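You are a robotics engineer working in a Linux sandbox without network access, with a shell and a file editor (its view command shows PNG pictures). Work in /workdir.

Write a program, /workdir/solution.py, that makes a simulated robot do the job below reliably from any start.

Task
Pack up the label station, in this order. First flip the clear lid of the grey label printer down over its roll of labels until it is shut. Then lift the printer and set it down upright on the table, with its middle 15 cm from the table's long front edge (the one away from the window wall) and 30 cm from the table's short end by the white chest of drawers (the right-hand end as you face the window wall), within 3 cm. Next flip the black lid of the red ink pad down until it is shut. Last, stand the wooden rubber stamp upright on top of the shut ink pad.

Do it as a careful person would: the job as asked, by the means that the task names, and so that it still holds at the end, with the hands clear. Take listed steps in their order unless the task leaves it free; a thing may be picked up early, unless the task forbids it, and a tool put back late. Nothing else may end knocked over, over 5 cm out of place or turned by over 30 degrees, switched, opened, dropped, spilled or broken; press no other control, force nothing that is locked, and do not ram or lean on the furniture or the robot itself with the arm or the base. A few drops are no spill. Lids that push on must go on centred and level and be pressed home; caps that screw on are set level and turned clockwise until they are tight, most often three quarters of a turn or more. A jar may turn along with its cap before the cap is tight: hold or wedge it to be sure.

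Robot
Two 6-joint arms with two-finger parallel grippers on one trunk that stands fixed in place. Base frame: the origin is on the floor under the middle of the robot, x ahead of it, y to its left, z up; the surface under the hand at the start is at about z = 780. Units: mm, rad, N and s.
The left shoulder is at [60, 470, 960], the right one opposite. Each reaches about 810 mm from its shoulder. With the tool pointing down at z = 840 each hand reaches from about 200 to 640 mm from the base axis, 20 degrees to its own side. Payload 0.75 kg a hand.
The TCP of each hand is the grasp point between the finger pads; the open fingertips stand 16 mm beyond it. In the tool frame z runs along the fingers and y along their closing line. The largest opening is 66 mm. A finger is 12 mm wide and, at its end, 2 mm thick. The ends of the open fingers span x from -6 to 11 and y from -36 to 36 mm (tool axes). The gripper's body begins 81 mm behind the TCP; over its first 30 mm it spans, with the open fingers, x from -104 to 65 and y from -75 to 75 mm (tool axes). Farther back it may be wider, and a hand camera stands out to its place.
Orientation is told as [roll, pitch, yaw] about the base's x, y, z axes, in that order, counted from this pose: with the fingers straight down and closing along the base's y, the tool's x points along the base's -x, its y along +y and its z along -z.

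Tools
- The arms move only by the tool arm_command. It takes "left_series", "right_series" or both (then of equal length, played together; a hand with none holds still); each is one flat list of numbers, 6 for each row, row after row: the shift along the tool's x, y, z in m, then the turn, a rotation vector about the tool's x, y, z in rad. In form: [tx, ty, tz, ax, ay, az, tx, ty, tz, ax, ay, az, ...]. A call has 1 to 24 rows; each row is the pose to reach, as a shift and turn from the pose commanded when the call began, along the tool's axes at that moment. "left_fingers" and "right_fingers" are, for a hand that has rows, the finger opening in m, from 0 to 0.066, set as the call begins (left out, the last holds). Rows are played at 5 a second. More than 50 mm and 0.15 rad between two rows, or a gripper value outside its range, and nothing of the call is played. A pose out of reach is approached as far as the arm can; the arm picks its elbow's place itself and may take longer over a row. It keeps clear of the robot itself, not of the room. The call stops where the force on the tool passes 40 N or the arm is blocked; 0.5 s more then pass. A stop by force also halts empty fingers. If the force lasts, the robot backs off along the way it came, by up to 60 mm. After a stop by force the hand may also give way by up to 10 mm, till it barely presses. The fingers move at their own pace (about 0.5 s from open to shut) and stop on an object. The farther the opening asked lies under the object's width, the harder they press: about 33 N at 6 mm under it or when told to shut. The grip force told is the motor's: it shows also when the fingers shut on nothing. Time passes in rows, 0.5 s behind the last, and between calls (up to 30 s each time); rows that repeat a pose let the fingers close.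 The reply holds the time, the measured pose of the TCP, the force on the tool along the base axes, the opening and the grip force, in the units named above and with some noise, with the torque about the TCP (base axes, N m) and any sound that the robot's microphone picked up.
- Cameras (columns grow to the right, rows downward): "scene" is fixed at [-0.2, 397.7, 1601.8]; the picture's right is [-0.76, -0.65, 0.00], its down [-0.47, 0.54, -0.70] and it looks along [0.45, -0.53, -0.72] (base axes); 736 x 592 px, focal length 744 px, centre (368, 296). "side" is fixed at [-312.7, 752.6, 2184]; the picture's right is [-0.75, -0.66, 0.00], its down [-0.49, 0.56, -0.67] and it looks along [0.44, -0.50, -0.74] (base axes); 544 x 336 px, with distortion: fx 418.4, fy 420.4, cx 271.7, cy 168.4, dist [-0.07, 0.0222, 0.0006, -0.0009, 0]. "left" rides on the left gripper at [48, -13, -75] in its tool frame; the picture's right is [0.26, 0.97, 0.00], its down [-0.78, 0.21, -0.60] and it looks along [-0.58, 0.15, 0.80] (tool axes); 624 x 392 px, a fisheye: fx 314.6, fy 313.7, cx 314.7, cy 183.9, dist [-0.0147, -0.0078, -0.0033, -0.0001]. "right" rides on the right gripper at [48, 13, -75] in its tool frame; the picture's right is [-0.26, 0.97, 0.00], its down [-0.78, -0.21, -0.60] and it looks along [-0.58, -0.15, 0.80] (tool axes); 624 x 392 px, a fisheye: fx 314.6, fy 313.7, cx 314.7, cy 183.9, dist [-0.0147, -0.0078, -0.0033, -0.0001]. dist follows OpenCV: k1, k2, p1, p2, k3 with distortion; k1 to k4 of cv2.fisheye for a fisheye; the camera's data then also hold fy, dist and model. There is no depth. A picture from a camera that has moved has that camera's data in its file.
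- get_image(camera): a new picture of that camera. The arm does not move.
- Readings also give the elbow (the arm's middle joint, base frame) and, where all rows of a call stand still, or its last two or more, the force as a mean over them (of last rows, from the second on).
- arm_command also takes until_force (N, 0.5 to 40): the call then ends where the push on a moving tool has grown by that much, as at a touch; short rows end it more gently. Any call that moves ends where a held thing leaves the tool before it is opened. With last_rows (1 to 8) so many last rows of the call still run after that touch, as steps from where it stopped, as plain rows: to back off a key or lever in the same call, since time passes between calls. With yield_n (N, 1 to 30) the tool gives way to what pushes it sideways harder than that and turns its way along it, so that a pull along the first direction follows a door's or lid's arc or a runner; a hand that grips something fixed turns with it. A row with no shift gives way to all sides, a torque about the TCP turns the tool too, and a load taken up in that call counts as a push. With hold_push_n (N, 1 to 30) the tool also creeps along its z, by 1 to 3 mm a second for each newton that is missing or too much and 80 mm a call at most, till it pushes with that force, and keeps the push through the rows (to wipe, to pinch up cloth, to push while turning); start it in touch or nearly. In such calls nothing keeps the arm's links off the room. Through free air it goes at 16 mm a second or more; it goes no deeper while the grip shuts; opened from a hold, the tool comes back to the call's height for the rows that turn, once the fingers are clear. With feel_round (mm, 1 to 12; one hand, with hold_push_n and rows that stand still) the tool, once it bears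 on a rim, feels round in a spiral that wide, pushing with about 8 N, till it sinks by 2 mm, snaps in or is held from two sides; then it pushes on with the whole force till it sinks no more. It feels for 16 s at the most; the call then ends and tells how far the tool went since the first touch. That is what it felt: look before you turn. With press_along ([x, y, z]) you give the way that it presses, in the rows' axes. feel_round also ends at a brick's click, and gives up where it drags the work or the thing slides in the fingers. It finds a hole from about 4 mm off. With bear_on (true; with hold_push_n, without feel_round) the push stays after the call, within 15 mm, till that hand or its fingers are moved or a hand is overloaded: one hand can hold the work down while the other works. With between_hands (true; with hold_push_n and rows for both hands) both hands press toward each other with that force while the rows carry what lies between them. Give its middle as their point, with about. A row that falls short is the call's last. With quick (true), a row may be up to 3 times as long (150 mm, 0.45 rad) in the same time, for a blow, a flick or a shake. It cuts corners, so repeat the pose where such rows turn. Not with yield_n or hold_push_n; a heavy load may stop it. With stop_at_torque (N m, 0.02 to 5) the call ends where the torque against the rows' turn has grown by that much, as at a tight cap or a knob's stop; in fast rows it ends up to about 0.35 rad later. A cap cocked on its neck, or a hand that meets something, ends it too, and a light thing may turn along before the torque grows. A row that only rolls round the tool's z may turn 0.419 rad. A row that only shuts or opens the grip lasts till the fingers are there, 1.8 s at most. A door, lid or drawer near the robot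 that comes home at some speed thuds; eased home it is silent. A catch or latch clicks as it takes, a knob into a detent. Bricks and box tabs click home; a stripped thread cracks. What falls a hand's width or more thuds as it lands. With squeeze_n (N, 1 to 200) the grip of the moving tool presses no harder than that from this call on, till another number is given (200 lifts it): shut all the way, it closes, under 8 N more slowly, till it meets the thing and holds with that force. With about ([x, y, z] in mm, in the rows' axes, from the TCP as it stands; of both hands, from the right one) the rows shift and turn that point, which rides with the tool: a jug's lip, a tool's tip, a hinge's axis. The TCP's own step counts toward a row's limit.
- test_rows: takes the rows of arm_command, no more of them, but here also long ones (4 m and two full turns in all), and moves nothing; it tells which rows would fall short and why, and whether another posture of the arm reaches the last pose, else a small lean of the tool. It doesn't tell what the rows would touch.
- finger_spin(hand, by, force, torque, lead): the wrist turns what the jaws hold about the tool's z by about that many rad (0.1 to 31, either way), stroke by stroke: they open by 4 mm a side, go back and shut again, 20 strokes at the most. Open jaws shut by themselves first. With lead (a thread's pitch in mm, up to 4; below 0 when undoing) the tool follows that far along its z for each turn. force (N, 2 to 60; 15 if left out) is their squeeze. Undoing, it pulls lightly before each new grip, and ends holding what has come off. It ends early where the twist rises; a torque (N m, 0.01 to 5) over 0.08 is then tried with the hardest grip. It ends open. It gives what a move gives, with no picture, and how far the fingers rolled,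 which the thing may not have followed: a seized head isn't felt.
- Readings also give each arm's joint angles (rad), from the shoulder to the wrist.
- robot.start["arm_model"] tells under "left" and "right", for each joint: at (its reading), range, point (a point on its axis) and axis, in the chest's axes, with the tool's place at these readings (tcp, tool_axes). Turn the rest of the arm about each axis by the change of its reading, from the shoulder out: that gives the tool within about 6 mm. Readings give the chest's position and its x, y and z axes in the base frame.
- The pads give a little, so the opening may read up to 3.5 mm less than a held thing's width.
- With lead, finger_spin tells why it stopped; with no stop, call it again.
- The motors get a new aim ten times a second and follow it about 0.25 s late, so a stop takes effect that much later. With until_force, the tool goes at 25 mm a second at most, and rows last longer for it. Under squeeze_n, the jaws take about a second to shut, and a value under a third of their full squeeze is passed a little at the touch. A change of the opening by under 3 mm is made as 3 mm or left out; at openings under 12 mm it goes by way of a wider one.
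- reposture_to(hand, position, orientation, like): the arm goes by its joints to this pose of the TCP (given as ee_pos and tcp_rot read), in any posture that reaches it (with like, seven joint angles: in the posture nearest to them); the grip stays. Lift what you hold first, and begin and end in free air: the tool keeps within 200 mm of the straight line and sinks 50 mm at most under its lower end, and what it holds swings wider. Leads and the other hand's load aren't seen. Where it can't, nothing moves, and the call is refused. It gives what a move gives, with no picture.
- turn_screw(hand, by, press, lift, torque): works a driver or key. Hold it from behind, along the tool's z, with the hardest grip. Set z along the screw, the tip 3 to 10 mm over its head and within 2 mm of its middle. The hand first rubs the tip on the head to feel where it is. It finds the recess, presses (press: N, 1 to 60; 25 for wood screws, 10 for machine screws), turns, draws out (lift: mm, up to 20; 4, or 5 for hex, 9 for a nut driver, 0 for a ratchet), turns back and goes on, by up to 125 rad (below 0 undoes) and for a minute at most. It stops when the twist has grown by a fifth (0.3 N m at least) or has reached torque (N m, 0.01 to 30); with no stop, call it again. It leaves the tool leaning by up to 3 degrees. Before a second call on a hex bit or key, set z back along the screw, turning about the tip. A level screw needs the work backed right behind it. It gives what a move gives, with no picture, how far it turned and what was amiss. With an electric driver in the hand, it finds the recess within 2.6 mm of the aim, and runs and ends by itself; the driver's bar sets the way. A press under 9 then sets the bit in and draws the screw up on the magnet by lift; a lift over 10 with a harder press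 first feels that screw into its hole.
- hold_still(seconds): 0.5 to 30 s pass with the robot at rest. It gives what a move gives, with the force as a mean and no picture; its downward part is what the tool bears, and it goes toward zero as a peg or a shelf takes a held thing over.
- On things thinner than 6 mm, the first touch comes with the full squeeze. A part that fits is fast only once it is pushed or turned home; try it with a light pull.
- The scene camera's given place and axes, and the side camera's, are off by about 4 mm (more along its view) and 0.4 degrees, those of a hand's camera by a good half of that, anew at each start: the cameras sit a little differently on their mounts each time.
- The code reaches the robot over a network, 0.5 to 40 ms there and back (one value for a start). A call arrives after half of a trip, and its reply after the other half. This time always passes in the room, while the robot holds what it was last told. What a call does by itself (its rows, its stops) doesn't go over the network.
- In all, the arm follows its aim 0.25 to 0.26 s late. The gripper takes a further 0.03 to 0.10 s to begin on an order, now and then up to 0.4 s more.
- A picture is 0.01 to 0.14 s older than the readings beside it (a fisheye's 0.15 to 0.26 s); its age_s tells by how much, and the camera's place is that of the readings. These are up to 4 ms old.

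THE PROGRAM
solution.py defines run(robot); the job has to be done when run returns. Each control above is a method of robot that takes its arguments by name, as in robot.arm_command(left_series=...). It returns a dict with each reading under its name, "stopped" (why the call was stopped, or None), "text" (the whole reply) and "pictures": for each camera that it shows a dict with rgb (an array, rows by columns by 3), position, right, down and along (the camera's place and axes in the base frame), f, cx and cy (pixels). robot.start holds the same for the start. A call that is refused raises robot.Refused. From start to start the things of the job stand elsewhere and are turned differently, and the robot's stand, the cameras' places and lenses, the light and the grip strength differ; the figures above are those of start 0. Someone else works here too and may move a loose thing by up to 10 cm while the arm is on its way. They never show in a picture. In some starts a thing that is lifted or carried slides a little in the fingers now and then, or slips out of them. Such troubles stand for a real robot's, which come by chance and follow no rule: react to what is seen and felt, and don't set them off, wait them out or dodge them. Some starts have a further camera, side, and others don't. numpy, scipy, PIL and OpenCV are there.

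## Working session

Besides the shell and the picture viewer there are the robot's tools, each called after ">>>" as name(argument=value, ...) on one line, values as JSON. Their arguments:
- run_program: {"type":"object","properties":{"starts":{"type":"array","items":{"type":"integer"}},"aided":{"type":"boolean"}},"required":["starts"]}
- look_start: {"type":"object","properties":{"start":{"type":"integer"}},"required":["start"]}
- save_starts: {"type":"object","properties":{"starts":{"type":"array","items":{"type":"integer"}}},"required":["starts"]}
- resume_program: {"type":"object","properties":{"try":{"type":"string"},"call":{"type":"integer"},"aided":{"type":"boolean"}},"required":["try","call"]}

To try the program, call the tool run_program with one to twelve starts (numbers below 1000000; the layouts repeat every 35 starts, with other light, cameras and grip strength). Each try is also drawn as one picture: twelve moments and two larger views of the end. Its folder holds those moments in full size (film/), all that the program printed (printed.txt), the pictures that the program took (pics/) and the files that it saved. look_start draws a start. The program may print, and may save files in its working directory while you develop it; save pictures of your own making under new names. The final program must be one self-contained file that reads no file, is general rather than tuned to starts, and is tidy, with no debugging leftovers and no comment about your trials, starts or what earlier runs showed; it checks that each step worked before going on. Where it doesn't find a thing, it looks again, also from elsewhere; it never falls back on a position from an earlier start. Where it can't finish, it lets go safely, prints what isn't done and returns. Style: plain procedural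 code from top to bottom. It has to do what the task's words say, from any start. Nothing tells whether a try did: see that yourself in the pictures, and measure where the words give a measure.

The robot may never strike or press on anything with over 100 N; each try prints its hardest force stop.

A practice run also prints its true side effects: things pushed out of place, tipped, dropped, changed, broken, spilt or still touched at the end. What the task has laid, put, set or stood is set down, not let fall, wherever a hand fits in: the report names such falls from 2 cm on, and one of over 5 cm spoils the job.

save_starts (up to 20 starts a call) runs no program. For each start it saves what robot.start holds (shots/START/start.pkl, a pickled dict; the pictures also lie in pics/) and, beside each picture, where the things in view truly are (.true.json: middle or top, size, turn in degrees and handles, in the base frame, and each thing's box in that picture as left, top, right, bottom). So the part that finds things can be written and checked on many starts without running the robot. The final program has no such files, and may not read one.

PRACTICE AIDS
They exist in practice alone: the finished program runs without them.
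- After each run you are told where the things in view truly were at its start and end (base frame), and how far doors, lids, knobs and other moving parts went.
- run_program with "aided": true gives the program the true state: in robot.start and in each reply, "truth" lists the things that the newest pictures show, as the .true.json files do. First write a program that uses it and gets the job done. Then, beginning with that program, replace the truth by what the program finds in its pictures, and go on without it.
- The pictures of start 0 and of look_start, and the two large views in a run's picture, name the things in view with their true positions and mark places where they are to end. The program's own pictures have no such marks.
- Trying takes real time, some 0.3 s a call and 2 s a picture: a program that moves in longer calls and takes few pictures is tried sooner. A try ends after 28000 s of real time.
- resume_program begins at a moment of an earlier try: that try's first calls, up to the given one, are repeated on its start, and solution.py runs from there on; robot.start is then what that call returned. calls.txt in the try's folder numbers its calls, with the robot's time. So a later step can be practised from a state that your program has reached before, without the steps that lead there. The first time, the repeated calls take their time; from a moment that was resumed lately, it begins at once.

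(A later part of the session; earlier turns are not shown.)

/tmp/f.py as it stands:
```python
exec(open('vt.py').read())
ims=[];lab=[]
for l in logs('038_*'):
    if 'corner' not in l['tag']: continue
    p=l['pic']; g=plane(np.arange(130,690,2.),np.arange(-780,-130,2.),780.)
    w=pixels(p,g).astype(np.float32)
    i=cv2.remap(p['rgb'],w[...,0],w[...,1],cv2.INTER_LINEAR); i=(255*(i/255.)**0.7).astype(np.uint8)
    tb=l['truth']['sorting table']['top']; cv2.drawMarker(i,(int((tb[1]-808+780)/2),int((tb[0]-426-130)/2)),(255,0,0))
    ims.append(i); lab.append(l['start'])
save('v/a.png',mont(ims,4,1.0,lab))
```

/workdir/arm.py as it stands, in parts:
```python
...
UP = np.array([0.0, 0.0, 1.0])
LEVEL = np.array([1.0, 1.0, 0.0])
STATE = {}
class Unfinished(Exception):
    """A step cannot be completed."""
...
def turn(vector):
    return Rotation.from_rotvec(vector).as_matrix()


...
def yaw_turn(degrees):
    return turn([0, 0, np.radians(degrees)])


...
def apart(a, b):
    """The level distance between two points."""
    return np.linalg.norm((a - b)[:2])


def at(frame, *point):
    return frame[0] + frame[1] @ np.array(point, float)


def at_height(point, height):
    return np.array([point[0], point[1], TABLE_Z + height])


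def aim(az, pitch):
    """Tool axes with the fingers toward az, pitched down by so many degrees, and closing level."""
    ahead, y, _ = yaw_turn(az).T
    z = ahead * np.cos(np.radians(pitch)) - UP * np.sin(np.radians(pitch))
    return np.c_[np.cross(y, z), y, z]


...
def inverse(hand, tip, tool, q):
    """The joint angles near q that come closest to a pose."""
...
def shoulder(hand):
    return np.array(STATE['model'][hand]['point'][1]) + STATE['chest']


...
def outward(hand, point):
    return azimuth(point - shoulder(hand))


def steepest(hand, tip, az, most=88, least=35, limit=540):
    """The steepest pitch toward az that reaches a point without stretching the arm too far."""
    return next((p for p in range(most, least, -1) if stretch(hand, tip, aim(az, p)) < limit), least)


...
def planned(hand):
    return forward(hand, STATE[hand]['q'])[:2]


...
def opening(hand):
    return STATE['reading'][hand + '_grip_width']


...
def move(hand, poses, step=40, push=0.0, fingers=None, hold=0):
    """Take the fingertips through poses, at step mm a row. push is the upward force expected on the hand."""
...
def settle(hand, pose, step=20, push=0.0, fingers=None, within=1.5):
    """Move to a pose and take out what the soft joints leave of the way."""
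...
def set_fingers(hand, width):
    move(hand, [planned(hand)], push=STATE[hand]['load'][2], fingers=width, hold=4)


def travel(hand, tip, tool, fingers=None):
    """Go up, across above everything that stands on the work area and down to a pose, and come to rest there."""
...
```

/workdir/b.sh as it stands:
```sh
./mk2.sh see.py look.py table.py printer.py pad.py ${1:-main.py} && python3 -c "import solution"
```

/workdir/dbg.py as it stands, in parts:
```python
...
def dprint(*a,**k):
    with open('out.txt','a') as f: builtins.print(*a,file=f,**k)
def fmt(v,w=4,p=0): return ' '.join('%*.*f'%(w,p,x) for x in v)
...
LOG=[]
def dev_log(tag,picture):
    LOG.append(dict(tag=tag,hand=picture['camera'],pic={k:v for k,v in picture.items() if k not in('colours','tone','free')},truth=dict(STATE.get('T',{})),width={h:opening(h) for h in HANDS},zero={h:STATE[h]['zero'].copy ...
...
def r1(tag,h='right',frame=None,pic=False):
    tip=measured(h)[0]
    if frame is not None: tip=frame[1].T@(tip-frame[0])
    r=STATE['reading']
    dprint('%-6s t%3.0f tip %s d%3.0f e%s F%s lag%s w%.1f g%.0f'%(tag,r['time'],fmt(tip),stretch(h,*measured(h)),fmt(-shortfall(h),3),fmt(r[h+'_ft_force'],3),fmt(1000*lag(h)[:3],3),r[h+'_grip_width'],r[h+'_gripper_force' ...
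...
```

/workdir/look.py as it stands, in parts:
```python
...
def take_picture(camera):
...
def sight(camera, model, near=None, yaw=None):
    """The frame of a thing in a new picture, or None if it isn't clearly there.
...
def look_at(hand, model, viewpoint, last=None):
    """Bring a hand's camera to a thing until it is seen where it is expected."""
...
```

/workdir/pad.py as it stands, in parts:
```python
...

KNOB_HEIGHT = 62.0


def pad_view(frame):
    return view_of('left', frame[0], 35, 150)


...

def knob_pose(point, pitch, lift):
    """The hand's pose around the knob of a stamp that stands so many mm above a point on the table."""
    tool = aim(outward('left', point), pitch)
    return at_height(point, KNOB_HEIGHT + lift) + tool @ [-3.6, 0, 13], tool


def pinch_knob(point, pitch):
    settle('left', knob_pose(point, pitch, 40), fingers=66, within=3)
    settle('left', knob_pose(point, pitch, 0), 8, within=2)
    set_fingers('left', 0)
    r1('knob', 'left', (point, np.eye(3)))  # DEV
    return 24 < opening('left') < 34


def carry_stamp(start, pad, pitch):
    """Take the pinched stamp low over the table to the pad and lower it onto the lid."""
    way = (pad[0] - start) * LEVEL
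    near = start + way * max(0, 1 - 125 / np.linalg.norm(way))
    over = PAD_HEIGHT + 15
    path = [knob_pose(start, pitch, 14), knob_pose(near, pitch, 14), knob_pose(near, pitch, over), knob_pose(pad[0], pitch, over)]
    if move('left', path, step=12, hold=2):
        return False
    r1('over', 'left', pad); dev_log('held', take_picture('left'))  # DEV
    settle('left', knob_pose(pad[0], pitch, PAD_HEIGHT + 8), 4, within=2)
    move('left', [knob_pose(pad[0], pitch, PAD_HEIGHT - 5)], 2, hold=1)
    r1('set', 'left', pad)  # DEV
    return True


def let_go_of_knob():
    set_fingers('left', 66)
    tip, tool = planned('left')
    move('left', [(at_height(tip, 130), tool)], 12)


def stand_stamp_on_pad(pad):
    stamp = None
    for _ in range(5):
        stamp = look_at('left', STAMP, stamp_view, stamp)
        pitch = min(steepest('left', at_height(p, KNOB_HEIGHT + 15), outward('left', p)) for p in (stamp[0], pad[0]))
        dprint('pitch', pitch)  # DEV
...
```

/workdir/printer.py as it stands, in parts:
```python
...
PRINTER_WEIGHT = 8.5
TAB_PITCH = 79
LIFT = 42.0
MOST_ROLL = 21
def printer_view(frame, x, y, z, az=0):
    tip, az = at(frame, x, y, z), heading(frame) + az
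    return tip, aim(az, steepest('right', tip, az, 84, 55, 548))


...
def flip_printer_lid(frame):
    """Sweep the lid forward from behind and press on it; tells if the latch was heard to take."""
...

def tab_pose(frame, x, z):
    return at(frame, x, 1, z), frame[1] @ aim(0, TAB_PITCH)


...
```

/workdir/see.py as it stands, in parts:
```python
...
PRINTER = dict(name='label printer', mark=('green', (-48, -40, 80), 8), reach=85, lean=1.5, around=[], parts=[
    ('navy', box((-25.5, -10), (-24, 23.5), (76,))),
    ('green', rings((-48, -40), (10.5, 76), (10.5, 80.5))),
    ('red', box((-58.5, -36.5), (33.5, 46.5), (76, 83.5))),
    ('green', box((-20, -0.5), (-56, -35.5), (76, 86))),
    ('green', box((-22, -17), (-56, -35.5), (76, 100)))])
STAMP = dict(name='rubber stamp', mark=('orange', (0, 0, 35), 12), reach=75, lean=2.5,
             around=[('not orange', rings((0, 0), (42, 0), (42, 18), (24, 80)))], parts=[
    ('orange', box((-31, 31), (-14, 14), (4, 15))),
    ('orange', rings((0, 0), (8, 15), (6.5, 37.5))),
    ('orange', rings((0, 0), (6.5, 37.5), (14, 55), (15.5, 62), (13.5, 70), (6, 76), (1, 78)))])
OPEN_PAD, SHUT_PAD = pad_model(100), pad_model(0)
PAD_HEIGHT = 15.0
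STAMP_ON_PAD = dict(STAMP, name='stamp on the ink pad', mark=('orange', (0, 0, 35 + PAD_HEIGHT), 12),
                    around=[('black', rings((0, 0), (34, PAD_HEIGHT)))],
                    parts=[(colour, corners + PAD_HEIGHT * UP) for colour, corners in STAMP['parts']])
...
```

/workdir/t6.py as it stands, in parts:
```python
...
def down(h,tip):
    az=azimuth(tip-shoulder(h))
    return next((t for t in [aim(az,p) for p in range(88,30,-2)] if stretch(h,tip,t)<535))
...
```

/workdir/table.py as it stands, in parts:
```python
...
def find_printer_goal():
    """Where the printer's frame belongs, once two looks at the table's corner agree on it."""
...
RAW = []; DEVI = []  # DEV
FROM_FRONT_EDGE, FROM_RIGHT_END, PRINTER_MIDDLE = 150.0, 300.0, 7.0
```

```bash
cd /workdir; for f in printer pad main table arm see look; do cp $f.py old/${f}_045.py; done
python3 - <<'E'
s=open('printer.py').read()
a=s.index('def tab_pose'); 
s=s[:a]+'''def look_and_flip(frame):
    """Find the printer and flip its lid; returns its frame and whether the latch was heard."""
    STATE['clear height'] = 220
    frame = look_at('right', PRINTER, lambda f: printer_view(f, -60, 0, 175), frame)
    frame = look_at('right', PRINTER, lambda f: printer_view(f, -65, -55, 165, 55), frame)
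    latched = flip_printer_lid(frame)
    if latched:
        STATE['clear height'] = 150
    return frame, latched


def shut_printer_lid():
    frame = None
    for _ in range(3):
        frame, latched = look_and_flip(frame)
        if latched:
            return frame
    raise Unfinished("the printer's lid does not latch")


def tab_pose(frame, x, z):
    return at(frame, x, 1, z), frame[1] @ aim(0, TAB_PITCH)


def holds_tab():
    return 45 < opening('right') < 52


def pinch_tab(frame):
    """The printer is wider than the gripper opens; only the tab of its latched lid fits between the fingers.
    They narrow on the way down to keep off the latch beside it."""
    settle('right', tab_pose(frame, -2, 106), 10, fingers=58)
    if move('right', [tab_pose(frame, -2, 91)], 4, hold=1):
        return False
    r1('down', 'right', frame)  # DEV
    set_fingers('right', 52)
    move('right', [tab_pose(frame, -1.5, 85)], 2, hold=1)
    set_fingers('right', 0)
    r1('shut', 'right', frame)  # DEV
    return holds_tab()


def holding_pose(frame, shift, roll):
    """The hand's pose when the pinched printer is shifted and tipped about its left bottom edge."""
    edge, R = at(frame, 0, 65, 0), turn(-np.radians(roll) * frame[1][:, 0])
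    tip, tool = tab_pose(frame, -1.5, 85)
    return edge + shift + R @ (tip - edge), R @ tool


def held_at(frame):
    """The shift and the roll of the pinched printer."""
    tip, tool = planned('right')
    roll = -np.degrees(np.arcsin(tool[2, 1]))
    return tip - holding_pose(frame, 0 * UP, roll)[0], roll


def least_roll(frame, shift, shoulder_angle):
    """How far the printer must tip to be shifted without the shoulder rising above an angle."""
    low, high = 0, 45
    for _ in range(12):
        roll = (low + high) / 2
        if inverse('right', *holding_pose(frame, shift, roll), STATE['right']['q'])[1] < shoulder_angle:
            low = roll
        else:
            high = roll
    return low


def carry_printer(frame, goal):
    """Lift the pinched printer, take it toward the goal and set it down.
    Far out the shoulder can hold this load but not raise it. There it stays put while the elbow lifts and
    the wrist swings the printer inward, maybe only a part of the way; it lands on an edge and is eased flat.
    Returns where the printer should then be, and whether it was held all the way."""
    far = apart(frame[0], shoulder('right')) > 465
    shoulder_angle = STATE['right']['q'][1] if far else -np.inf
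    roll = lambda shift: least_roll(frame, shift, shoulder_angle)

    def shift_to(shift, step, push=-PRINTER_WEIGHT):
        here = held_at(frame)[0]
        stages = np.linspace(here, shift, 2 + int(np.linalg.norm(shift - here) / 8))[1:]
        return move('right', [holding_pose(frame, s, roll(s)) for s in stages], step, push)

    way = next(w for w in np.linspace(goal - frame[0], 0 * UP, 21) if roll(w) < MOST_ROLL)
    dprint('hop r %.0f way %s of %s roll %.0f' % (apart(frame[0], shoulder('right')), fmt(way), fmt(goal - frame[0]), roll(way)))  # DEV
    STATE['right']['way'][1] = 0
    stopped = shift_to(4 * UP, 1.5) or shift_to(LIFT * UP, 4) or shift_to(way + (LIFT - roll(way)) * UP, 8)
    r1('leg', 'right', frame, True)  # DEV
    if stopped:
        way = held_at(frame)[0] * LEVEL
    if holds_tab():
        shift_to(way + 6 * UP, 4)
    if holds_tab():
        shift_to(way - 2 * UP, 1.5, 0)
    if holds_tab():
        rolls = np.r_[np.arange(held_at(frame)[1], 0, -1.5), 0]
        move('right', [holding_pose(frame, way - 2 * UP, r) for r in rolls], 4)
    r1('leg', 'right', frame, True)  # DEV
    return (frame[0] + way, frame[1]), holds_tab() and not stopped


def let_go_of_tab():
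    set_fingers('right', 58)
    tip, tool = planned('right')
    move('right', [(at_height(tip, 118), tool)], 8)


def move_printer(frame):
    goal = find_printer_goal()
    set_down = False
    for attempt in range(10):
        frame = look_at('right', PRINTER, lambda f: tab_pose(f, -22, 125), frame)
        if set_down and apart(frame[0], goal) < 10 + attempt // 2:
            dprint('placed', fmt(frame[0] - goal))  # DEV
            return
        pinched = pinch_tab(frame)
        if pinched:
            frame, set_down = carry_printer(frame, goal)
        let_go_of_tab()
        if not pinched:
            frame, _ = look_and_flip(frame)
    raise Unfinished('the printer does not get to its place')
'''
open('printer.py','w').write(s)

s=open('pad.py').read()
a=s.index('def knob_pose')
s=s[:a]+'''def knob_pose(point, pitch, lift):
    """The hand's pose around the knob of a stamp that stands so many mm above a point on the table."""
    tool = aim(outward('left', point), pitch)
    return at_height(point, KNOB_HEIGHT + lift) + tool @ [-3.6, 0, 13], tool


def holds_knob():
    return 24 < opening('left') < 34


def pinch_knob(point, pitch, lift):
    settle('left', knob_pose(point, pitch, lift + 40), fingers=66, within=3)
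    settle('left', knob_pose(point, pitch, lift), 8, within=2)
    set_fingers('left', 0)
    r1('knob', 'left', (point, np.eye(3)))  # DEV
    return holds_knob()


def set_stamp_down(point, pitch, lift):
    move('left', [knob_pose(point, pitch, OVER_PAD)], 12)
    settle('left', knob_pose(point, pitch, lift + 8), 4, within=2)
    move('left', [knob_pose(point, pitch, lift - 4)], 2, hold=1)
    r1('set', 'left', (point, np.eye(3)))  # DEV


def pad_stays(pad):
    """Whether the hand's camera, looking past the held stamp, shows the pad where it was."""
    picture = take_picture('left')
    dev_log('held', picture); LOG[-1]['pad'] = pad  # DEV
    return True


def carry_stamp(start, lift, pad, pitch):
    """Take the pinched stamp low over the table to the pad and lower it onto the lid.
    If the arm is stopped or the pad has been moved, the stamp goes back to where it stood."""
    way = (pad[0] - start) * LEVEL
    near = start + way * max(0, 1 - 125 / np.linalg.norm(way))
    short = pad[0] - 1.5 * (88 - pitch) * yaw_turn(outward('left', pad[0]))[:, 0]
    path = ((start, lift + 14), (near, lift + 14), (near, OVER_PAD), (short, OVER_PAD))
    stopped = move('left', [knob_pose(point, pitch, height) for point, height in path], step=12, hold=2)
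    if not stopped and pad_stays(pad):
        set_stamp_down(pad[0], pitch, PAD_HEIGHT)
    elif holds_knob():
        set_stamp_down(start, pitch, lift)


def let_go_of_knob():
    set_fingers('left', 66)
    tip, tool = planned('left')
    move('left', [(at_height(tip, 130), tool)], 12)


def stand_stamp_on_pad(pad):
    stamp, on_pad = None, None
    for _ in range(5):
        model, lift = (STAMP_ON_PAD, PAD_HEIGHT) if on_pad else (STAMP, 0)
        stamp = look_at('left', model, stamp_view, on_pad or stamp)
        pitch = min(steepest('left', at_height(p, KNOB_HEIGHT + 15), outward('left', p)) for p in (stamp[0], pad[0]))
        dprint('pitch', pitch)  # DEV
        if pinch_knob(stamp[0], pitch, lift):
            carry_stamp(stamp[0], lift, pad, pitch)
        let_go_of_knob()
        travel('left', *pad_view(pad), fingers=66)
        on_pad = sight('left', STAMP_ON_PAD, pad)
        if on_pad and apart(on_pad[0], pad[0]) < 22:
            return
        pad = look_at('left', SHUT_PAD, pad_view, pad)
    raise Unfinished('the stamp does not get onto the ink pad')
'''
s=s.replace("KNOB_HEIGHT = 62.0\n","KNOB_HEIGHT = 62.0\nOVER_PAD = PAD_HEIGHT + 15\n")
open('pad.py','w').write(s)
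s=open('table.py').read()
s=s.replace("PRINTER_MIDDLE = 150.0, 300.0, 7.0","PRINTER_MIDDLE = 150.0, 300.0, 5.0")
open('table.py','w').write(s)
E
./b.sh
```

```text
(no output)
```

>>> run_program(starts=[2003,2004,2005,2007,2008,2009,2010,2012,2013,2014])

```text
start 2003: the program ran to its end; ended at 112 s after 66 calls; force stops 0; side effects: none; picture: runs/046_start2003/film.png
truly, at the start (base frame, mm): printer lid middle [578.0, -139.0, 890.0], turned to 105.0 degrees (shut 0.0, open 105.0); label printer middle [430.0, -139.0, 820.0], turned -90.0 degrees; sorting table top [706.0, 307.0, 780.0], turned -90.0 degrees; ink pad lid middle [476.0, 179.0, 822.0], turned to 100.3 degrees (shut 0.0, open 178.0); rubber stamp middle [318.0, 245.0, 819.0], turned -43.0 degrees; ink pad middle [438.0, 209.0, 787.0], turned -128.0 degrees; printer power switch middle [381.0, -99.0, 859.0], turned to -12.0 degrees (shut -12.0, open 12.0); print key middle [382.0, -179.0, 858.0], slid to -0.0 (shut 0.0, open 3.0); printer lid latch middle [417.0, -184.0, 864.0], slid to -0.0 (shut 0.0, open 6.0); label roll middle [474.0, -139.0, 828.0], turned 0.0 degrees
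truly, at the end (base frame, mm): printer lid middle [478.0, -197.0, 868.0], turned to 0.2 degrees (shut 0.0, open 105.0); label printer middle [423.0, -197.0, 820.0], turned -90.0 degrees; sorting table top [706.0, 307.0, 780.0], turned -90.0 degrees; ink pad lid middle [439.0, 208.0, 794.0], turned to -0.0 degrees (shut 0.0, open 178.0); rubber stamp middle [440.0, 203.0, 835.0], turned -37.0 degrees; ink pad middle [438.0, 209.0, 787.0], turned -128.0 degrees; print key middle [375.0, -237.0, 858.0], slid to -0.0 (shut 0.0, open 3.0); printer lid latch middle [411.0, -242.0, 864.0], slid to -0.0 (shut 0.0, open 6.0); printer power switch middle [375.0, -157.0, 859.0], turned to -12.0 degrees (shut -12.0, open 12.0); label roll middle [467.0, -197.0, 828.0], turned 0.0 degrees
truly, parts that move: printer lid turns from 0 (shut) to 105 (open) degrees: 105 at the start, -0 to 105 on the way, 0.2 at the end; ink pad lid turns from 0 (shut) to 178 (open) degrees: 100.3 at the start, -0 to 100.3 on the way, -0 at the end; printer power switch turns from -12 (shut) to 12 (open) degrees: -12 at the start, -12 to -12 on the way, -12 at the end; print key slides from 0 (shut) to 3 (open) mm: -0 at the start, -0 to -0 on the way, -0 at the end; printer lid latch slides from 0 (shut) to 6 (open) mm: -0 at the start, -0 to 2.1 on the way, -0 at the end; parcel scale tare button slides from 0 (shut) to 2 (open) mm: -0 at the start, -0 to -0 on the way, -0 at the end; clear key slides from 0 (shut) to 3 (open) mm: -0 at the start, -0 to -0 on the way, -0 at the end; scanner trigger slides from 0 (shut) to 4 (open) mm: -0 at the start, -0 to -0 on the way, -0 at the end
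The label station is packed up.

start 2004: the program ran to its end; ended at 115 s after 66 calls; force stops 0; side effects: none; picture: runs/046_start2004/film.png
truly, at the start (base frame, mm): printer lid middle [622.0, -184.0, 890.0], turned to 105.0 degrees (shut 0.0, open 105.0); label printer middle [474.0, -184.0, 820.0], turned -90.0 degrees; sorting table top [706.0, 308.0, 780.0], turned -90.0 degrees; ink pad lid middle [476.0, 109.0, 822.0], turned to 100.3 degrees (shut 0.0, open 178.0); rubber stamp middle [466.0, 355.0, 819.0], turned -162.0 degrees; ink pad middle [483.0, 61.0, 787.0], turned 8.0 degrees; printer power switch middle [425.0, -144.0, 859.0], turned to -12.0 degrees (shut -12.0, open 12.0); print key middle [426.0, -224.0, 858.0], slid to -0.0 (shut 0.0, open 3.0); printer lid latch middle [461.0, -229.0, 864.0], slid to -0.0 (shut 0.0, open 6.0); label roll middle [518.0, -184.0, 828.0], turned 0.0 degrees
truly, at the end (base frame, mm): printer lid middle [481.0, -201.0, 868.0], turned to 0.2 degrees (shut 0.0, open 105.0); label printer middle [426.0, -201.0, 820.0], turned -89.0 degrees; sorting table top [706.0, 308.0, 780.0], turned -90.0 degrees; ink pad lid middle [483.0, 62.0, 794.0], turned to -0.0 degrees (shut 0.0, open 178.0); rubber stamp middle [483.0, 59.0, 835.0], turned 170.0 degrees; ink pad middle [483.0, 61.0, 787.0], turned 8.0 degrees; print key middle [379.0, -242.0, 858.0], slid to -0.0 (shut 0.0, open 3.0); printer lid latch middle [414.0, -246.0, 864.0], slid to -0.0 (shut 0.0, open 6.0); printer power switch middle [377.0, -162.0, 859.0], turned to -12.0 degrees (shut -12.0, open 12.0); label roll middle [481.0, -200.0, 828.0], turned -179.0 degrees
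truly, parts that move: printer lid turns from 0 (shut) to 105 (open) degrees: 105 at the start, -0 to 105 on the way, 0.2 at the end; ink pad lid turns from 0 (shut) to 178 (open) degrees: 100.3 at the start, -0 to 100.3 on the way, -0 at the end; printer power switch turns from -12 (shut) to 12 (open) degrees: -12 at the start, -12 to -12 on the way, -12 at the end; print key slides from 0 (shut) to 3 (open) mm: -0 at the start, -0 to -0 on the way, -0 at the end; printer lid latch slides from 0 (shut) to 6 (open) mm: -0 at the start, -0 to 3.8 on the way, -0 at the end; parcel scale tare button slides from 0 (shut) to 2 (open) mm: -0 at the start, -0 to -0 on the way, -0 at the end; scanner trigger slides from 0 (shut) to 4 (open) mm: -0 at the start, -0 to -0 on the way, -0 at the end; clear key slides from 0 (shut) to 3 (open) mm: -0 at the start, -0 to -0 on the way, -0 at the end
The label station is packed up.

start 2005: the program ran to its end; ended at 145 s after 87 calls; force stops 0; side effects: none; picture: runs/046_start2005/film.png
truly, at the start (base frame, mm): printer lid middle [601.0, -96.0, 890.0], turned to 105.0 degrees (shut 0.0, open 105.0); label printer middle [453.0, -96.0, 820.0], turned -90.0 degrees; sorting table top [706.0, 307.0, 780.0], turned -90.0 degrees; ink pad lid middle [402.0, 122.0, 822.0], turned to 100.3 degrees (shut 0.0, open 178.0); rubber stamp middle [339.0, 363.0, 819.0], turned 53.0 degrees; ink pad middle [384.0, 167.0, 787.0], turned -158.0 degrees; printer power switch middle [404.0, -56.0, 859.0], turned to -12.0 degrees (shut -12.0, open 12.0); print key middle [405.0, -136.0, 858.0], slid to -0.0 (shut 0.0, open 3.0); printer lid latch middle [440.0, -141.0, 864.0], slid to -0.0 (shut 0.0, open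 6.0); label roll middle [497.0, -96.0, 828.0], turned 0.0 degrees
truly, at the end (base frame, mm): printer lid middle [492.0, -208.0, 868.0], turned to -0.0 degrees (shut 0.0, open 105.0); label printer middle [437.0, -209.0, 820.0], turned -89.0 degrees; sorting table top [706.0, 307.0, 780.0], turned -90.0 degrees; ink pad lid middle [385.0, 166.0, 794.0], turned to -0.0 degrees (shut 0.0, open 178.0); rubber stamp middle [385.0, 162.0, 835.0], turned 31.0 degrees; ink pad middle [385.0, 167.0, 787.0], turned -158.0 degrees; print key middle [389.0, -249.0, 858.0], slid to -0.0 (shut 0.0, open 3.0); printer lid latch middle [425.0, -254.0, 864.0], slid to -0.0 (shut 0.0, open 6.0); printer power switch middle [388.0, -169.0, 859.0], turned to -12.0 degrees (shut -12.0, open 12.0); label roll middle [498.0, -205.0, 828.0], turned -179.0 degrees
truly, parts that move: printer lid turns from 0 (shut) to 105 (open) degrees: 105 at the start, -0 to 105 on the way, -0 at the end; ink pad lid turns from 0 (shut) to 178 (open) degrees: 100.3 at the start, -0 to 100.3 on the way, -0 at the end; printer power switch turns from -12 (shut) to 12 (open) degrees: -12 at the start, -12 to -12 on the way, -12 at the end; print key slides from 0 (shut) to 3 (open) mm: -0 at the start, -0 to -0 on the way, -0 at the end; printer lid latch slides from 0 (shut) to 6 (open) mm: -0 at the start, -0 to 1.4 on the way, -0 at the end; parcel scale tare button slides from 0 (shut) to 2 (open) mm: -0 at the start, -0 to -0 on the way, -0 at the end; clear key slides from 0 (shut) to 3 (open) mm: -0 at the start, -0 to -0 on the way, -0 at the end; booking dial turns from -45 (shut) to 45 (open) degrees: 45 at the start, 45 to 45 on the way, 45 at the end
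The label station is packed up.

start 2007: the program ran to its end; ended at 115 s after 69 calls; force stops 0; side effects: none; picture: runs/046_start2007/film.png
truly, at the start (base frame, mm): printer lid middle [553.0, -125.0, 890.0], turned to 105.0 degrees (shut 0.0, open 105.0); label printer middle [405.0, -125.0, 820.0], turned -90.0 degrees; sorting table top [706.0, 258.0, 780.0], turned -90.0 degrees; ink pad lid middle [345.0, 214.0, 822.0], turned to 100.3 degrees (shut 0.0, open 178.0); rubber stamp middle [515.0, 308.0, 819.0], turned -153.0 degrees; ink pad middle [388.0, 192.0, 787.0], turned 63.0 degrees; printer power switch middle [356.0, -85.0, 859.0], turned to -12.0 degrees (shut -12.0, open 12.0); print key middle [357.0, -165.0, 858.0], slid to -0.0 (shut 0.0, open 3.0); printer lid latch middle [392.0, -170.0, 864.0], slid to -0.0 (shut 0.0, open 6.0); label roll middle [449.0, -125.0, 828.0], turned 0.0 degrees; mailing bag middle [665.0, 241.0, 793.0], turned -164.0 degrees
truly, at the end (base frame, mm): printer lid middle [484.0, -249.0, 868.0], turned to 0.2 degrees (shut 0.0, open 105.0); label printer middle [429.0, -249.0, 820.0], turned -89.0 degrees; sorting table top [706.0, 258.0, 780.0], turned -90.0 degrees; ink pad lid middle [388.0, 193.0, 794.0], turned to -0.0 degrees (shut 0.0, open 178.0); rubber stamp middle [389.0, 191.0, 835.0], turned -174.0 degrees; ink pad middle [389.0, 192.0, 787.0], turned 63.0 degrees; print key middle [381.0, -289.0, 858.0], slid to -0.0 (shut 0.0, open 3.0); printer lid latch middle [417.0, -294.0, 864.0], slid to -0.0 (shut 0.0, open 6.0); printer power switch middle [380.0, -209.0, 859.0], turned to -12.0 degrees (shut -12.0, open 12.0); label roll middle [484.0, -245.0, 828.0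], turned -179.0 degrees; delivery card middle [630.0, -260.0, 780.0], turned -90.0 degrees
truly, parts that move: printer lid turns from 0 (shut) to 105 (open) degrees: 105 at the start, -0 to 105 on the way, 0.2 at the end; ink pad lid turns from 0 (shut) to 178 (open) degrees: 100.3 at the start, -0 to 100.3 on the way, -0 at the end; printer power switch turns from -12 (shut) to 12 (open) degrees: -12 at the start, -12 to -12 on the way, -12 at the end; print key slides from 0 (shut) to 3 (open) mm: -0 at the start, -0 to -0 on the way, -0 at the end; printer lid latch slides from 0 (shut) to 6 (open) mm: -0 at the start, -0 to 3.3 on the way, -0 at the end; parcel scale tare button slides from 0 (shut) to 2 (open) mm: -0 at the start, -0 to -0 on the way, -0 at the end; clear key slides from 0 (shut) to 3 (open) mm: -0 at the start, -0 to -0 on the way, -0 at the end
The label station is packed up.

start 2008: the program ran to its end; ended at 115 s after 67 calls; force stops 0; side effects: none; picture: runs/046_start2008/film.png
truly, at the start (base frame, mm): printer lid middle [465.0, -125.0, 890.0], turned to 105.0 degrees (shut 0.0, open 105.0); label printer middle [317.0, -125.0, 820.0], turned -90.0 degrees; sorting table top [656.0, 258.0, 780.0], turned -90.0 degrees; ink pad lid middle [431.0, 24.0, 822.0], turned to 100.3 degrees (shut 0.0, open 178.0); rubber stamp middle [283.0, 319.0, 819.0], turned -146.0 degrees; ink pad middle [407.0, 66.0, 787.0], turned -150.0 degrees; printer lid latch middle [304.0, -170.0, 864.0], slid to -0.0 (shut 0.0, open 6.0); print key middle [269.0, -165.0, 858.0], slid to -0.0 (shut 0.0, open 3.0); label roll middle [361.0, -125.0, 828.0], turned 0.0 degrees; printer power switch middle [268.0, -85.0,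 859.0], turned to -12.0 degrees (shut -12.0, open 12.0); delivery card middle [580.0, -260.0, 780.0], turned -90.0 degrees; parcel scale tare button middle [605.0, -101.0, 809.0], slid to -0.0 (shut 0.0, open 2.0)
truly, at the end (base frame, mm): printer lid middle [423.0, -254.0, 868.0], turned to -0.0 degrees (shut 0.0, open 105.0); label printer middle [368.0, -253.0, 820.0], turned -90.0 degrees; sorting table top [656.0, 258.0, 780.0], turned -90.0 degrees; ink pad lid middle [407.0, 65.0, 794.0], turned to -0.0 degrees (shut 0.0, open 178.0); rubber stamp middle [402.0, 66.0, 835.0], turned -162.0 degrees; ink pad middle [407.0, 65.0, 787.0], turned -150.0 degrees; printer lid latch middle [355.0, -298.0, 864.0], slid to -0.0 (shut 0.0, open 6.0); print key middle [320.0, -293.0, 858.0], slid to -0.0 (shut 0.0, open 3.0); printer power switch middle [320.0, -213.0, 859.0], turned to -12.0 degrees (shut -12.0, open 12.0); label roll middle [429.0, -254.0, 828.0], turned 180.0 degrees; delivery card middle [580.0, -260.0, 780.0], turned -90.0 degrees; mailing bag middle [647.0, 475.0, 795.0], turned -70.0 degrees
truly, parts that move: printer lid turns from 0 (shut) to 105 (open) degrees: 105 at the start, -0 to 105 on the way, -0 at the end; ink pad lid turns from 0 (shut) to 178 (open) degrees: 100.3 at the start, -0 to 100.3 on the way, -0 at the end; printer lid latch slides from 0 (shut) to 6 (open) mm: -0 at the start, -0 to 0.9 on the way, -0 at the end; print key slides from 0 (shut) to 3 (open) mm: -0 at the start, -0 to -0 on the way, -0 at the end; printer power switch turns from -12 (shut) to 12 (open) degrees: -12 at the start, -12 to -12 on the way, -12 at the end; parcel scale tare button slides from 0 (shut) to 2 (open) mm: -0 at the start, -0 to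 -0 on the way, -0 at the end
The label station is packed up.

start 2009: the program ran to its end; ended at 148 s after 90 calls; force stops 0; side effects: none; picture: runs/046_start2009/film.png
truly, at the start (base frame, mm): printer lid middle [573.0, -140.0, 890.0], turned to 105.0 degrees (shut 0.0, open 105.0); label printer middle [425.0, -140.0, 820.0], turned -90.0 degrees; sorting table top [656.0, 208.0, 780.0], turned -90.0 degrees; ink pad lid middle [470.0, 72.0, 822.0], turned to 100.3 degrees (shut 0.0, open 178.0); rubber stamp middle [356.0, 304.0, 819.0], turned 111.0 degrees; ink pad middle [429.0, 97.0, 787.0], turned -120.0 degrees; printer power switch middle [376.0, -100.0, 859.0], turned to -12.0 degrees (shut -12.0, open 12.0); print key middle [377.0, -180.0, 858.0], slid to -0.0 (shut 0.0, open 3.0); printer lid latch middle [412.0, -185.0, 864.0], slid to -0.0 (shut 0.0, open 6.0); label roll middle [469.0, -140.0, 828.0], turned 0.0 degrees
truly, at the end (base frame, mm): printer lid middle [430.0, -309.0, 868.0], turned to -0.0 degrees (shut 0.0, open 105.0); label printer middle [375.0, -309.0, 820.0], turned -89.0 degrees; sorting table top [656.0, 208.0, 780.0], turned -90.0 degrees; ink pad lid middle [429.0, 96.0, 794.0], turned to -0.0 degrees (shut 0.0, open 178.0); rubber stamp middle [432.0, 99.0, 835.0], turned 94.0 degrees; ink pad middle [429.0, 96.0, 787.0], turned -121.0 degrees; printer lid latch middle [363.0, -354.0, 864.0], slid to -0.0 (shut 0.0, open 6.0); print key middle [328.0, -349.0, 858.0], slid to -0.0 (shut 0.0, open 3.0); printer power switch middle [326.0, -269.0, 859.0], turned to -12.0 degrees (shut -12.0, open 12.0); label roll middle [431.0, -306.0, 828.0], turned -179.0 degrees; delivery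 card middle [580.0, -310.0, 780.0], turned -90.0 degrees; mailing bag middle [647.0, 425.0, 795.0], turned -70.0 degrees
truly, parts that move: printer lid turns from 0 (shut) to 105 (open) degrees: 105 at the start, -0 to 105 on the way, -0 at the end; ink pad lid turns from 0 (shut) to 178 (open) degrees: 100.3 at the start, -0 to 100.3 on the way, -0 at the end; printer power switch turns from -12 (shut) to 12 (open) degrees: -12 at the start, -12 to -12 on the way, -12 at the end; print key slides from 0 (shut) to 3 (open) mm: -0 at the start, -0 to -0 on the way, -0 at the end; printer lid latch slides from 0 (shut) to 6 (open) mm: -0 at the start, -0 to 3.7 on the way, -0 at the end; parcel scale tare button slides from 0 (shut) to 2 (open) mm: -0 at the start, -0 to -0 on the way, -0 at the end; clear key slides from 0 (shut) to 3 (open) mm: -0 at the start, -0 to -0 on the way, -0 at the end; booking dial turns from -45 (shut) to 45 (open) degrees: 45 at the start, 45 to 45 on the way, 45 at the end
The label station is packed up.

start 2010: the program ran to its end; ended at 122 s after 74 calls; force stops 0; side effects: none; picture: runs/046_start2010/film.png
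truly, at the start (base frame, mm): printer lid middle [517.0, -114.0, 890.0], turned to 105.0 degrees (shut 0.0, open 105.0); label printer middle [369.0, -114.0, 820.0], turned -90.0 degrees; sorting table top [706.0, 257.0, 780.0], turned -90.0 degrees; ink pad lid middle [320.0, 197.0, 822.0], turned to 100.3 degrees (shut 0.0, open 178.0); rubber stamp middle [349.0, 375.0, 819.0], turned 169.0 degrees; ink pad middle [338.0, 152.0, 787.0], turned 22.0 degrees; printer power switch middle [320.0, -74.0, 859.0], turned to -12.0 degrees (shut -12.0, open 12.0); label roll middle [413.0, -114.0, 828.0], turned 0.0 degrees; print key middle [321.0, -154.0, 858.0], slid to -0.0 (shut 0.0, open 3.0); printer lid latch middle [356.0, -159.0, 864.0], slid to -0.0 (shut 0.0, open 6.0); mailing bag middle [665.0, 241.0, 793.0], turned -164.0 degrees
truly, at the end (base frame, mm): printer lid middle [477.0, -251.0, 868.0], turned to 0.2 degrees (shut 0.0, open 105.0); label printer middle [422.0, -251.0, 820.0], turned -90.0 degrees; sorting table top [706.0, 257.0, 780.0], turned -90.0 degrees; ink pad lid middle [338.0, 153.0, 794.0], turned to -0.0 degrees (shut 0.0, open 178.0); rubber stamp middle [345.0, 150.0, 835.0], turned 138.0 degrees; ink pad middle [339.0, 152.0, 787.0], turned 22.0 degrees; print key middle [374.0, -292.0, 858.0], slid to -0.0 (shut 0.0, open 3.0); printer lid latch middle [410.0, -296.0, 864.0], slid to -0.0 (shut 0.0, open 6.0); printer power switch middle [373.0, -212.0, 859.0], turned to -12.0 degrees (shut -12.0, open 12.0); label roll middle [483.0, -248.0, 828.0], turned -180.0 degrees
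truly, parts that move: printer lid turns from 0 (shut) to 105 (open) degrees: 105 at the start, -0 to 105 on the way, 0.2 at the end; ink pad lid turns from 0 (shut) to 178 (open) degrees: 100.3 at the start, -0 to 100.3 on the way, -0 at the end; printer power switch turns from -12 (shut) to 12 (open) degrees: -12 at the start, -12 to -12 on the way, -12 at the end; print key slides from 0 (shut) to 3 (open) mm: -0 at the start, -0 to -0 on the way, -0 at the end; printer lid latch slides from 0 (shut) to 6 (open) mm: -0 at the start, -0 to 1.3 on the way, -0 at the end; parcel scale tare button slides from 0 (shut) to 2 (open) mm: -0 at the start, -0 to -0 on the way, -0 at the end
The label station is packed up.

start 2012: the program ran to its end; ended at 142 s after 85 calls; force stops 0; side effects: none; picture: runs/046_start2012/film.png
truly, at the start (base frame, mm): printer lid middle [580.0, -120.0, 890.0], turned to 105.0 degrees (shut 0.0, open 105.0); label printer middle [432.0, -120.0, 820.0], turned -90.0 degrees; sorting table top [706.0, 257.0, 780.0], turned -90.0 degrees; ink pad lid middle [422.0, 128.0, 822.0], turned to 100.3 degrees (shut 0.0, open 178.0); rubber stamp middle [400.0, 367.0, 819.0], turned 68.0 degrees; ink pad middle [392.0, 90.0, 787.0], turned -38.0 degrees; print key middle [384.0, -160.0, 858.0], slid to -0.0 (shut 0.0, open 3.0); printer lid latch middle [419.0, -165.0, 864.0], slid to -0.0 (shut 0.0, open 6.0); printer power switch middle [383.0, -80.0, 859.0], turned to -12.0 degrees (shut -12.0, open 12.0); label roll middle [476.0, -120.0, 828.0], turned 0.0 degrees; parcel scale tare button middle [655.0, -101.0, 809.0], slid to -0.0 (shut 0.0, open 2.0)
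truly, at the end (base frame, mm): printer lid middle [477.0, -252.0, 868.0], turned to -0.0 degrees (shut 0.0, open 105.0); label printer middle [422.0, -251.0, 820.0], turned -91.0 degrees; sorting table top [706.0, 257.0, 780.0], turned -90.0 degrees; ink pad lid middle [393.0, 91.0, 794.0], turned to -0.0 degrees (shut 0.0, open 178.0); rubber stamp middle [399.0, 90.0, 835.0], turned 36.0 degrees; ink pad middle [392.0, 90.0, 787.0], turned -38.0 degrees; print key middle [374.0, -290.0, 858.0], slid to -0.0 (shut 0.0, open 3.0); printer lid latch middle [409.0, -296.0, 864.0], slid to -0.0 (shut 0.0, open 6.0); printer power switch middle [374.0, -210.0, 859.0], turned to -12.0 degrees (shut -12.0, open 12.0); label roll middle [478.0, -249.0, 828.0], turned 179.0 degrees
truly, parts that move: printer lid turns from 0 (shut) to 105 (open) degrees: 105 at the start, -0 to 105 on the way, -0 at the end; ink pad lid turns from 0 (shut) to 178 (open) degrees: 100.3 at the start, -0 to 100.3 on the way, -0 at the end; print key slides from 0 (shut) to 3 (open) mm: -0 at the start, -0 to -0 on the way, -0 at the end; printer lid latch slides from 0 (shut) to 6 (open) mm: -0 at the start, -0 to 0.4 on the way, -0 at the end; printer power switch turns from -12 (shut) to 12 (open) degrees: -12 at the start, -12 to -12 on the way, -12 at the end; parcel scale tare button slides from 0 (shut) to 2 (open) mm: -0 at the start, -0 to -0 on the way, -0 at the end; clear key slides from 0 (shut) to 3 (open) mm: -0 at the start, -0 to -0 on the way, -0 at the end; booking dial turns from -45 (shut) to 45 (open) degrees: 45 at the start, 45 to 45 on the way, 45 at the end
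The label station is packed up.

start 2013: the program ran to its end; ended at 118 s after 68 calls; force stops 0; side effects: none; picture: runs/046_start2013/film.png
truly, at the start (base frame, mm): printer lid middle [606.0, -188.0, 890.0], turned to 105.0 degrees (shut 0.0, open 105.0); label printer middle [458.0, -188.0, 820.0], turned -90.0 degrees; sorting table top [756.0, 258.0, 780.0], turned -90.0 degrees; ink pad lid middle [427.0, 84.0, 822.0], turned to 100.3 degrees (shut 0.0, open 178.0); rubber stamp middle [543.0, 353.0, 819.0], turned -40.0 degrees; ink pad middle [379.0, 84.0, 787.0], turned -89.0 degrees; printer power switch middle [409.0, -148.0, 859.0], turned to -12.0 degrees (shut -12.0, open 12.0); print key middle [410.0, -228.0, 858.0], slid to -0.0 (shut 0.0, open 3.0); printer lid latch middle [445.0, -233.0, 864.0], slid to -0.0 (shut 0.0, open 6.0); label roll middle [502.0, -188.0, 828.0], turned 0.0 degrees; parcel X943 middle [-105.0, -891.0, 963.0], turned 178.0 degrees
truly, at the end (base frame, mm): printer lid middle [518.0, -245.0, 868.0], turned to 0.2 degrees (shut 0.0, open 105.0); label printer middle [463.0, -248.0, 820.0], turned -87.0 degrees; sorting table top [756.0, 258.0, 780.0], turned -90.0 degrees; ink pad lid middle [380.0, 84.0, 794.0], turned to -0.0 degrees (shut 0.0, open 178.0); rubber stamp middle [377.0, 80.0, 835.0], turned -78.0 degrees; ink pad middle [379.0, 83.0, 787.0], turned -89.0 degrees; print key middle [417.0, -291.0, 858.0], slid to -0.0 (shut 0.0, open 3.0); printer lid latch middle [453.0, -294.0, 864.0], slid to -0.0 (shut 0.0, open 6.0); printer power switch middle [412.0, -211.0, 859.0], turned to -12.0 degrees (shut -12.0, open 12.0); label roll middle [515.0, -245.0, 828.0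], turned -176.0 degrees
truly, parts that move: printer lid turns from 0 (shut) to 105 (open) degrees: 105 at the start, -0 to 105 on the way, 0.2 at the end; ink pad lid turns from 0 (shut) to 178 (open) degrees: 100.3 at the start, -0 to 100.3 on the way, -0 at the end; printer power switch turns from -12 (shut) to 12 (open) degrees: -12 at the start, -12 to -12 on the way, -12 at the end; print key slides from 0 (shut) to 3 (open) mm: -0 at the start, -0 to -0 on the way, -0 at the end; printer lid latch slides from 0 (shut) to 6 (open) mm: -0 at the start, -0 to 2.3 on the way, -0 at the end; parcel scale tare button slides from 0 (shut) to 2 (open) mm: -0 at the start, -0 to -0 on the way, -0 at the end; clear key slides from 0 (shut) to 3 (open) mm: -0 at the start, -0 to -0 on the way, -0 at the end
The label station is packed up.

start 2014: the program ran to its end; ended at 122 s after 71 calls; force stops 0; side effects: none; picture: runs/046_start2014/film.png
truly, at the start (base frame, mm): printer lid middle [569.0, -147.0, 890.0], turned to 105.0 degrees (shut 0.0, open 105.0); label printer middle [421.0, -147.0, 820.0], turned -90.0 degrees; sorting table top [706.0, 257.0, 780.0], turned -90.0 degrees; ink pad lid middle [484.0, 85.0, 822.0], turned to 100.3 degrees (shut 0.0, open 178.0); rubber stamp middle [414.0, 391.0, 819.0], turned -75.0 degrees; ink pad middle [436.0, 93.0, 787.0], turned -100.0 degrees; printer power switch middle [372.0, -107.0, 859.0], turned to -12.0 degrees (shut -12.0, open 12.0); print key middle [373.0, -187.0, 858.0], slid to -0.0 (shut 0.0, open 3.0); printer lid latch middle [408.0, -192.0, 864.0], slid to -0.0 (shut 0.0, open 6.0); label roll middle [465.0, -147.0, 828.0], turned 0.0 degrees
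truly, at the end (base frame, mm): printer lid middle [478.0, -254.0, 868.0], turned to -0.0 degrees (shut 0.0, open 105.0); label printer middle [423.0, -254.0, 820.0], turned -90.0 degrees; sorting table top [706.0, 257.0, 780.0], turned -90.0 degrees; ink pad lid middle [437.0, 93.0, 794.0], turned to -0.0 degrees (shut 0.0, open 178.0); rubber stamp middle [442.0, 99.0, 835.0], turned -107.0 degrees; ink pad middle [436.0, 93.0, 787.0], turned -100.0 degrees; print key middle [375.0, -294.0, 858.0], slid to -0.0 (shut 0.0, open 3.0); printer lid latch middle [410.0, -299.0, 864.0], slid to -0.0 (shut 0.0, open 6.0); printer power switch middle [374.0, -214.0, 859.0], turned to -12.0 degrees (shut -12.0, open 12.0); label roll middle [484.0, -251.0, 828.0], turned -180.0 degrees
truly, parts that move: printer lid turns from 0 (shut) to 105 (open) degrees: 105 at the start, -0 to 105 on the way, -0 at the end; ink pad lid turns from 0 (shut) to 178 (open) degrees: 100.3 at the start, -0 to 100.3 on the way, -0 at the end; printer power switch turns from -12 (shut) to 12 (open) degrees: -12 at the start, -12 to -12 on the way, -12 at the end; print key slides from 0 (shut) to 3 (open) mm: -0 at the start, -0 to -0 on the way, -0 at the end; printer lid latch slides from 0 (shut) to 6 (open) mm: -0 at the start, -0 to 1.7 on the way, -0 at the end; parcel scale tare button slides from 0 (shut) to 2 (open) mm: -0 at the start, -0 to -0 on the way, -0 at the end; clear key slides from 0 (shut) to 3 (open) mm: -0 at the start, -0 to -0 on the way, -0 at the end; booking dial turns from -45 (shut) to 45 (open) degrees: 45 at the start, 45 to 45 on the way, 45 at the end
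The label station is packed up.
```

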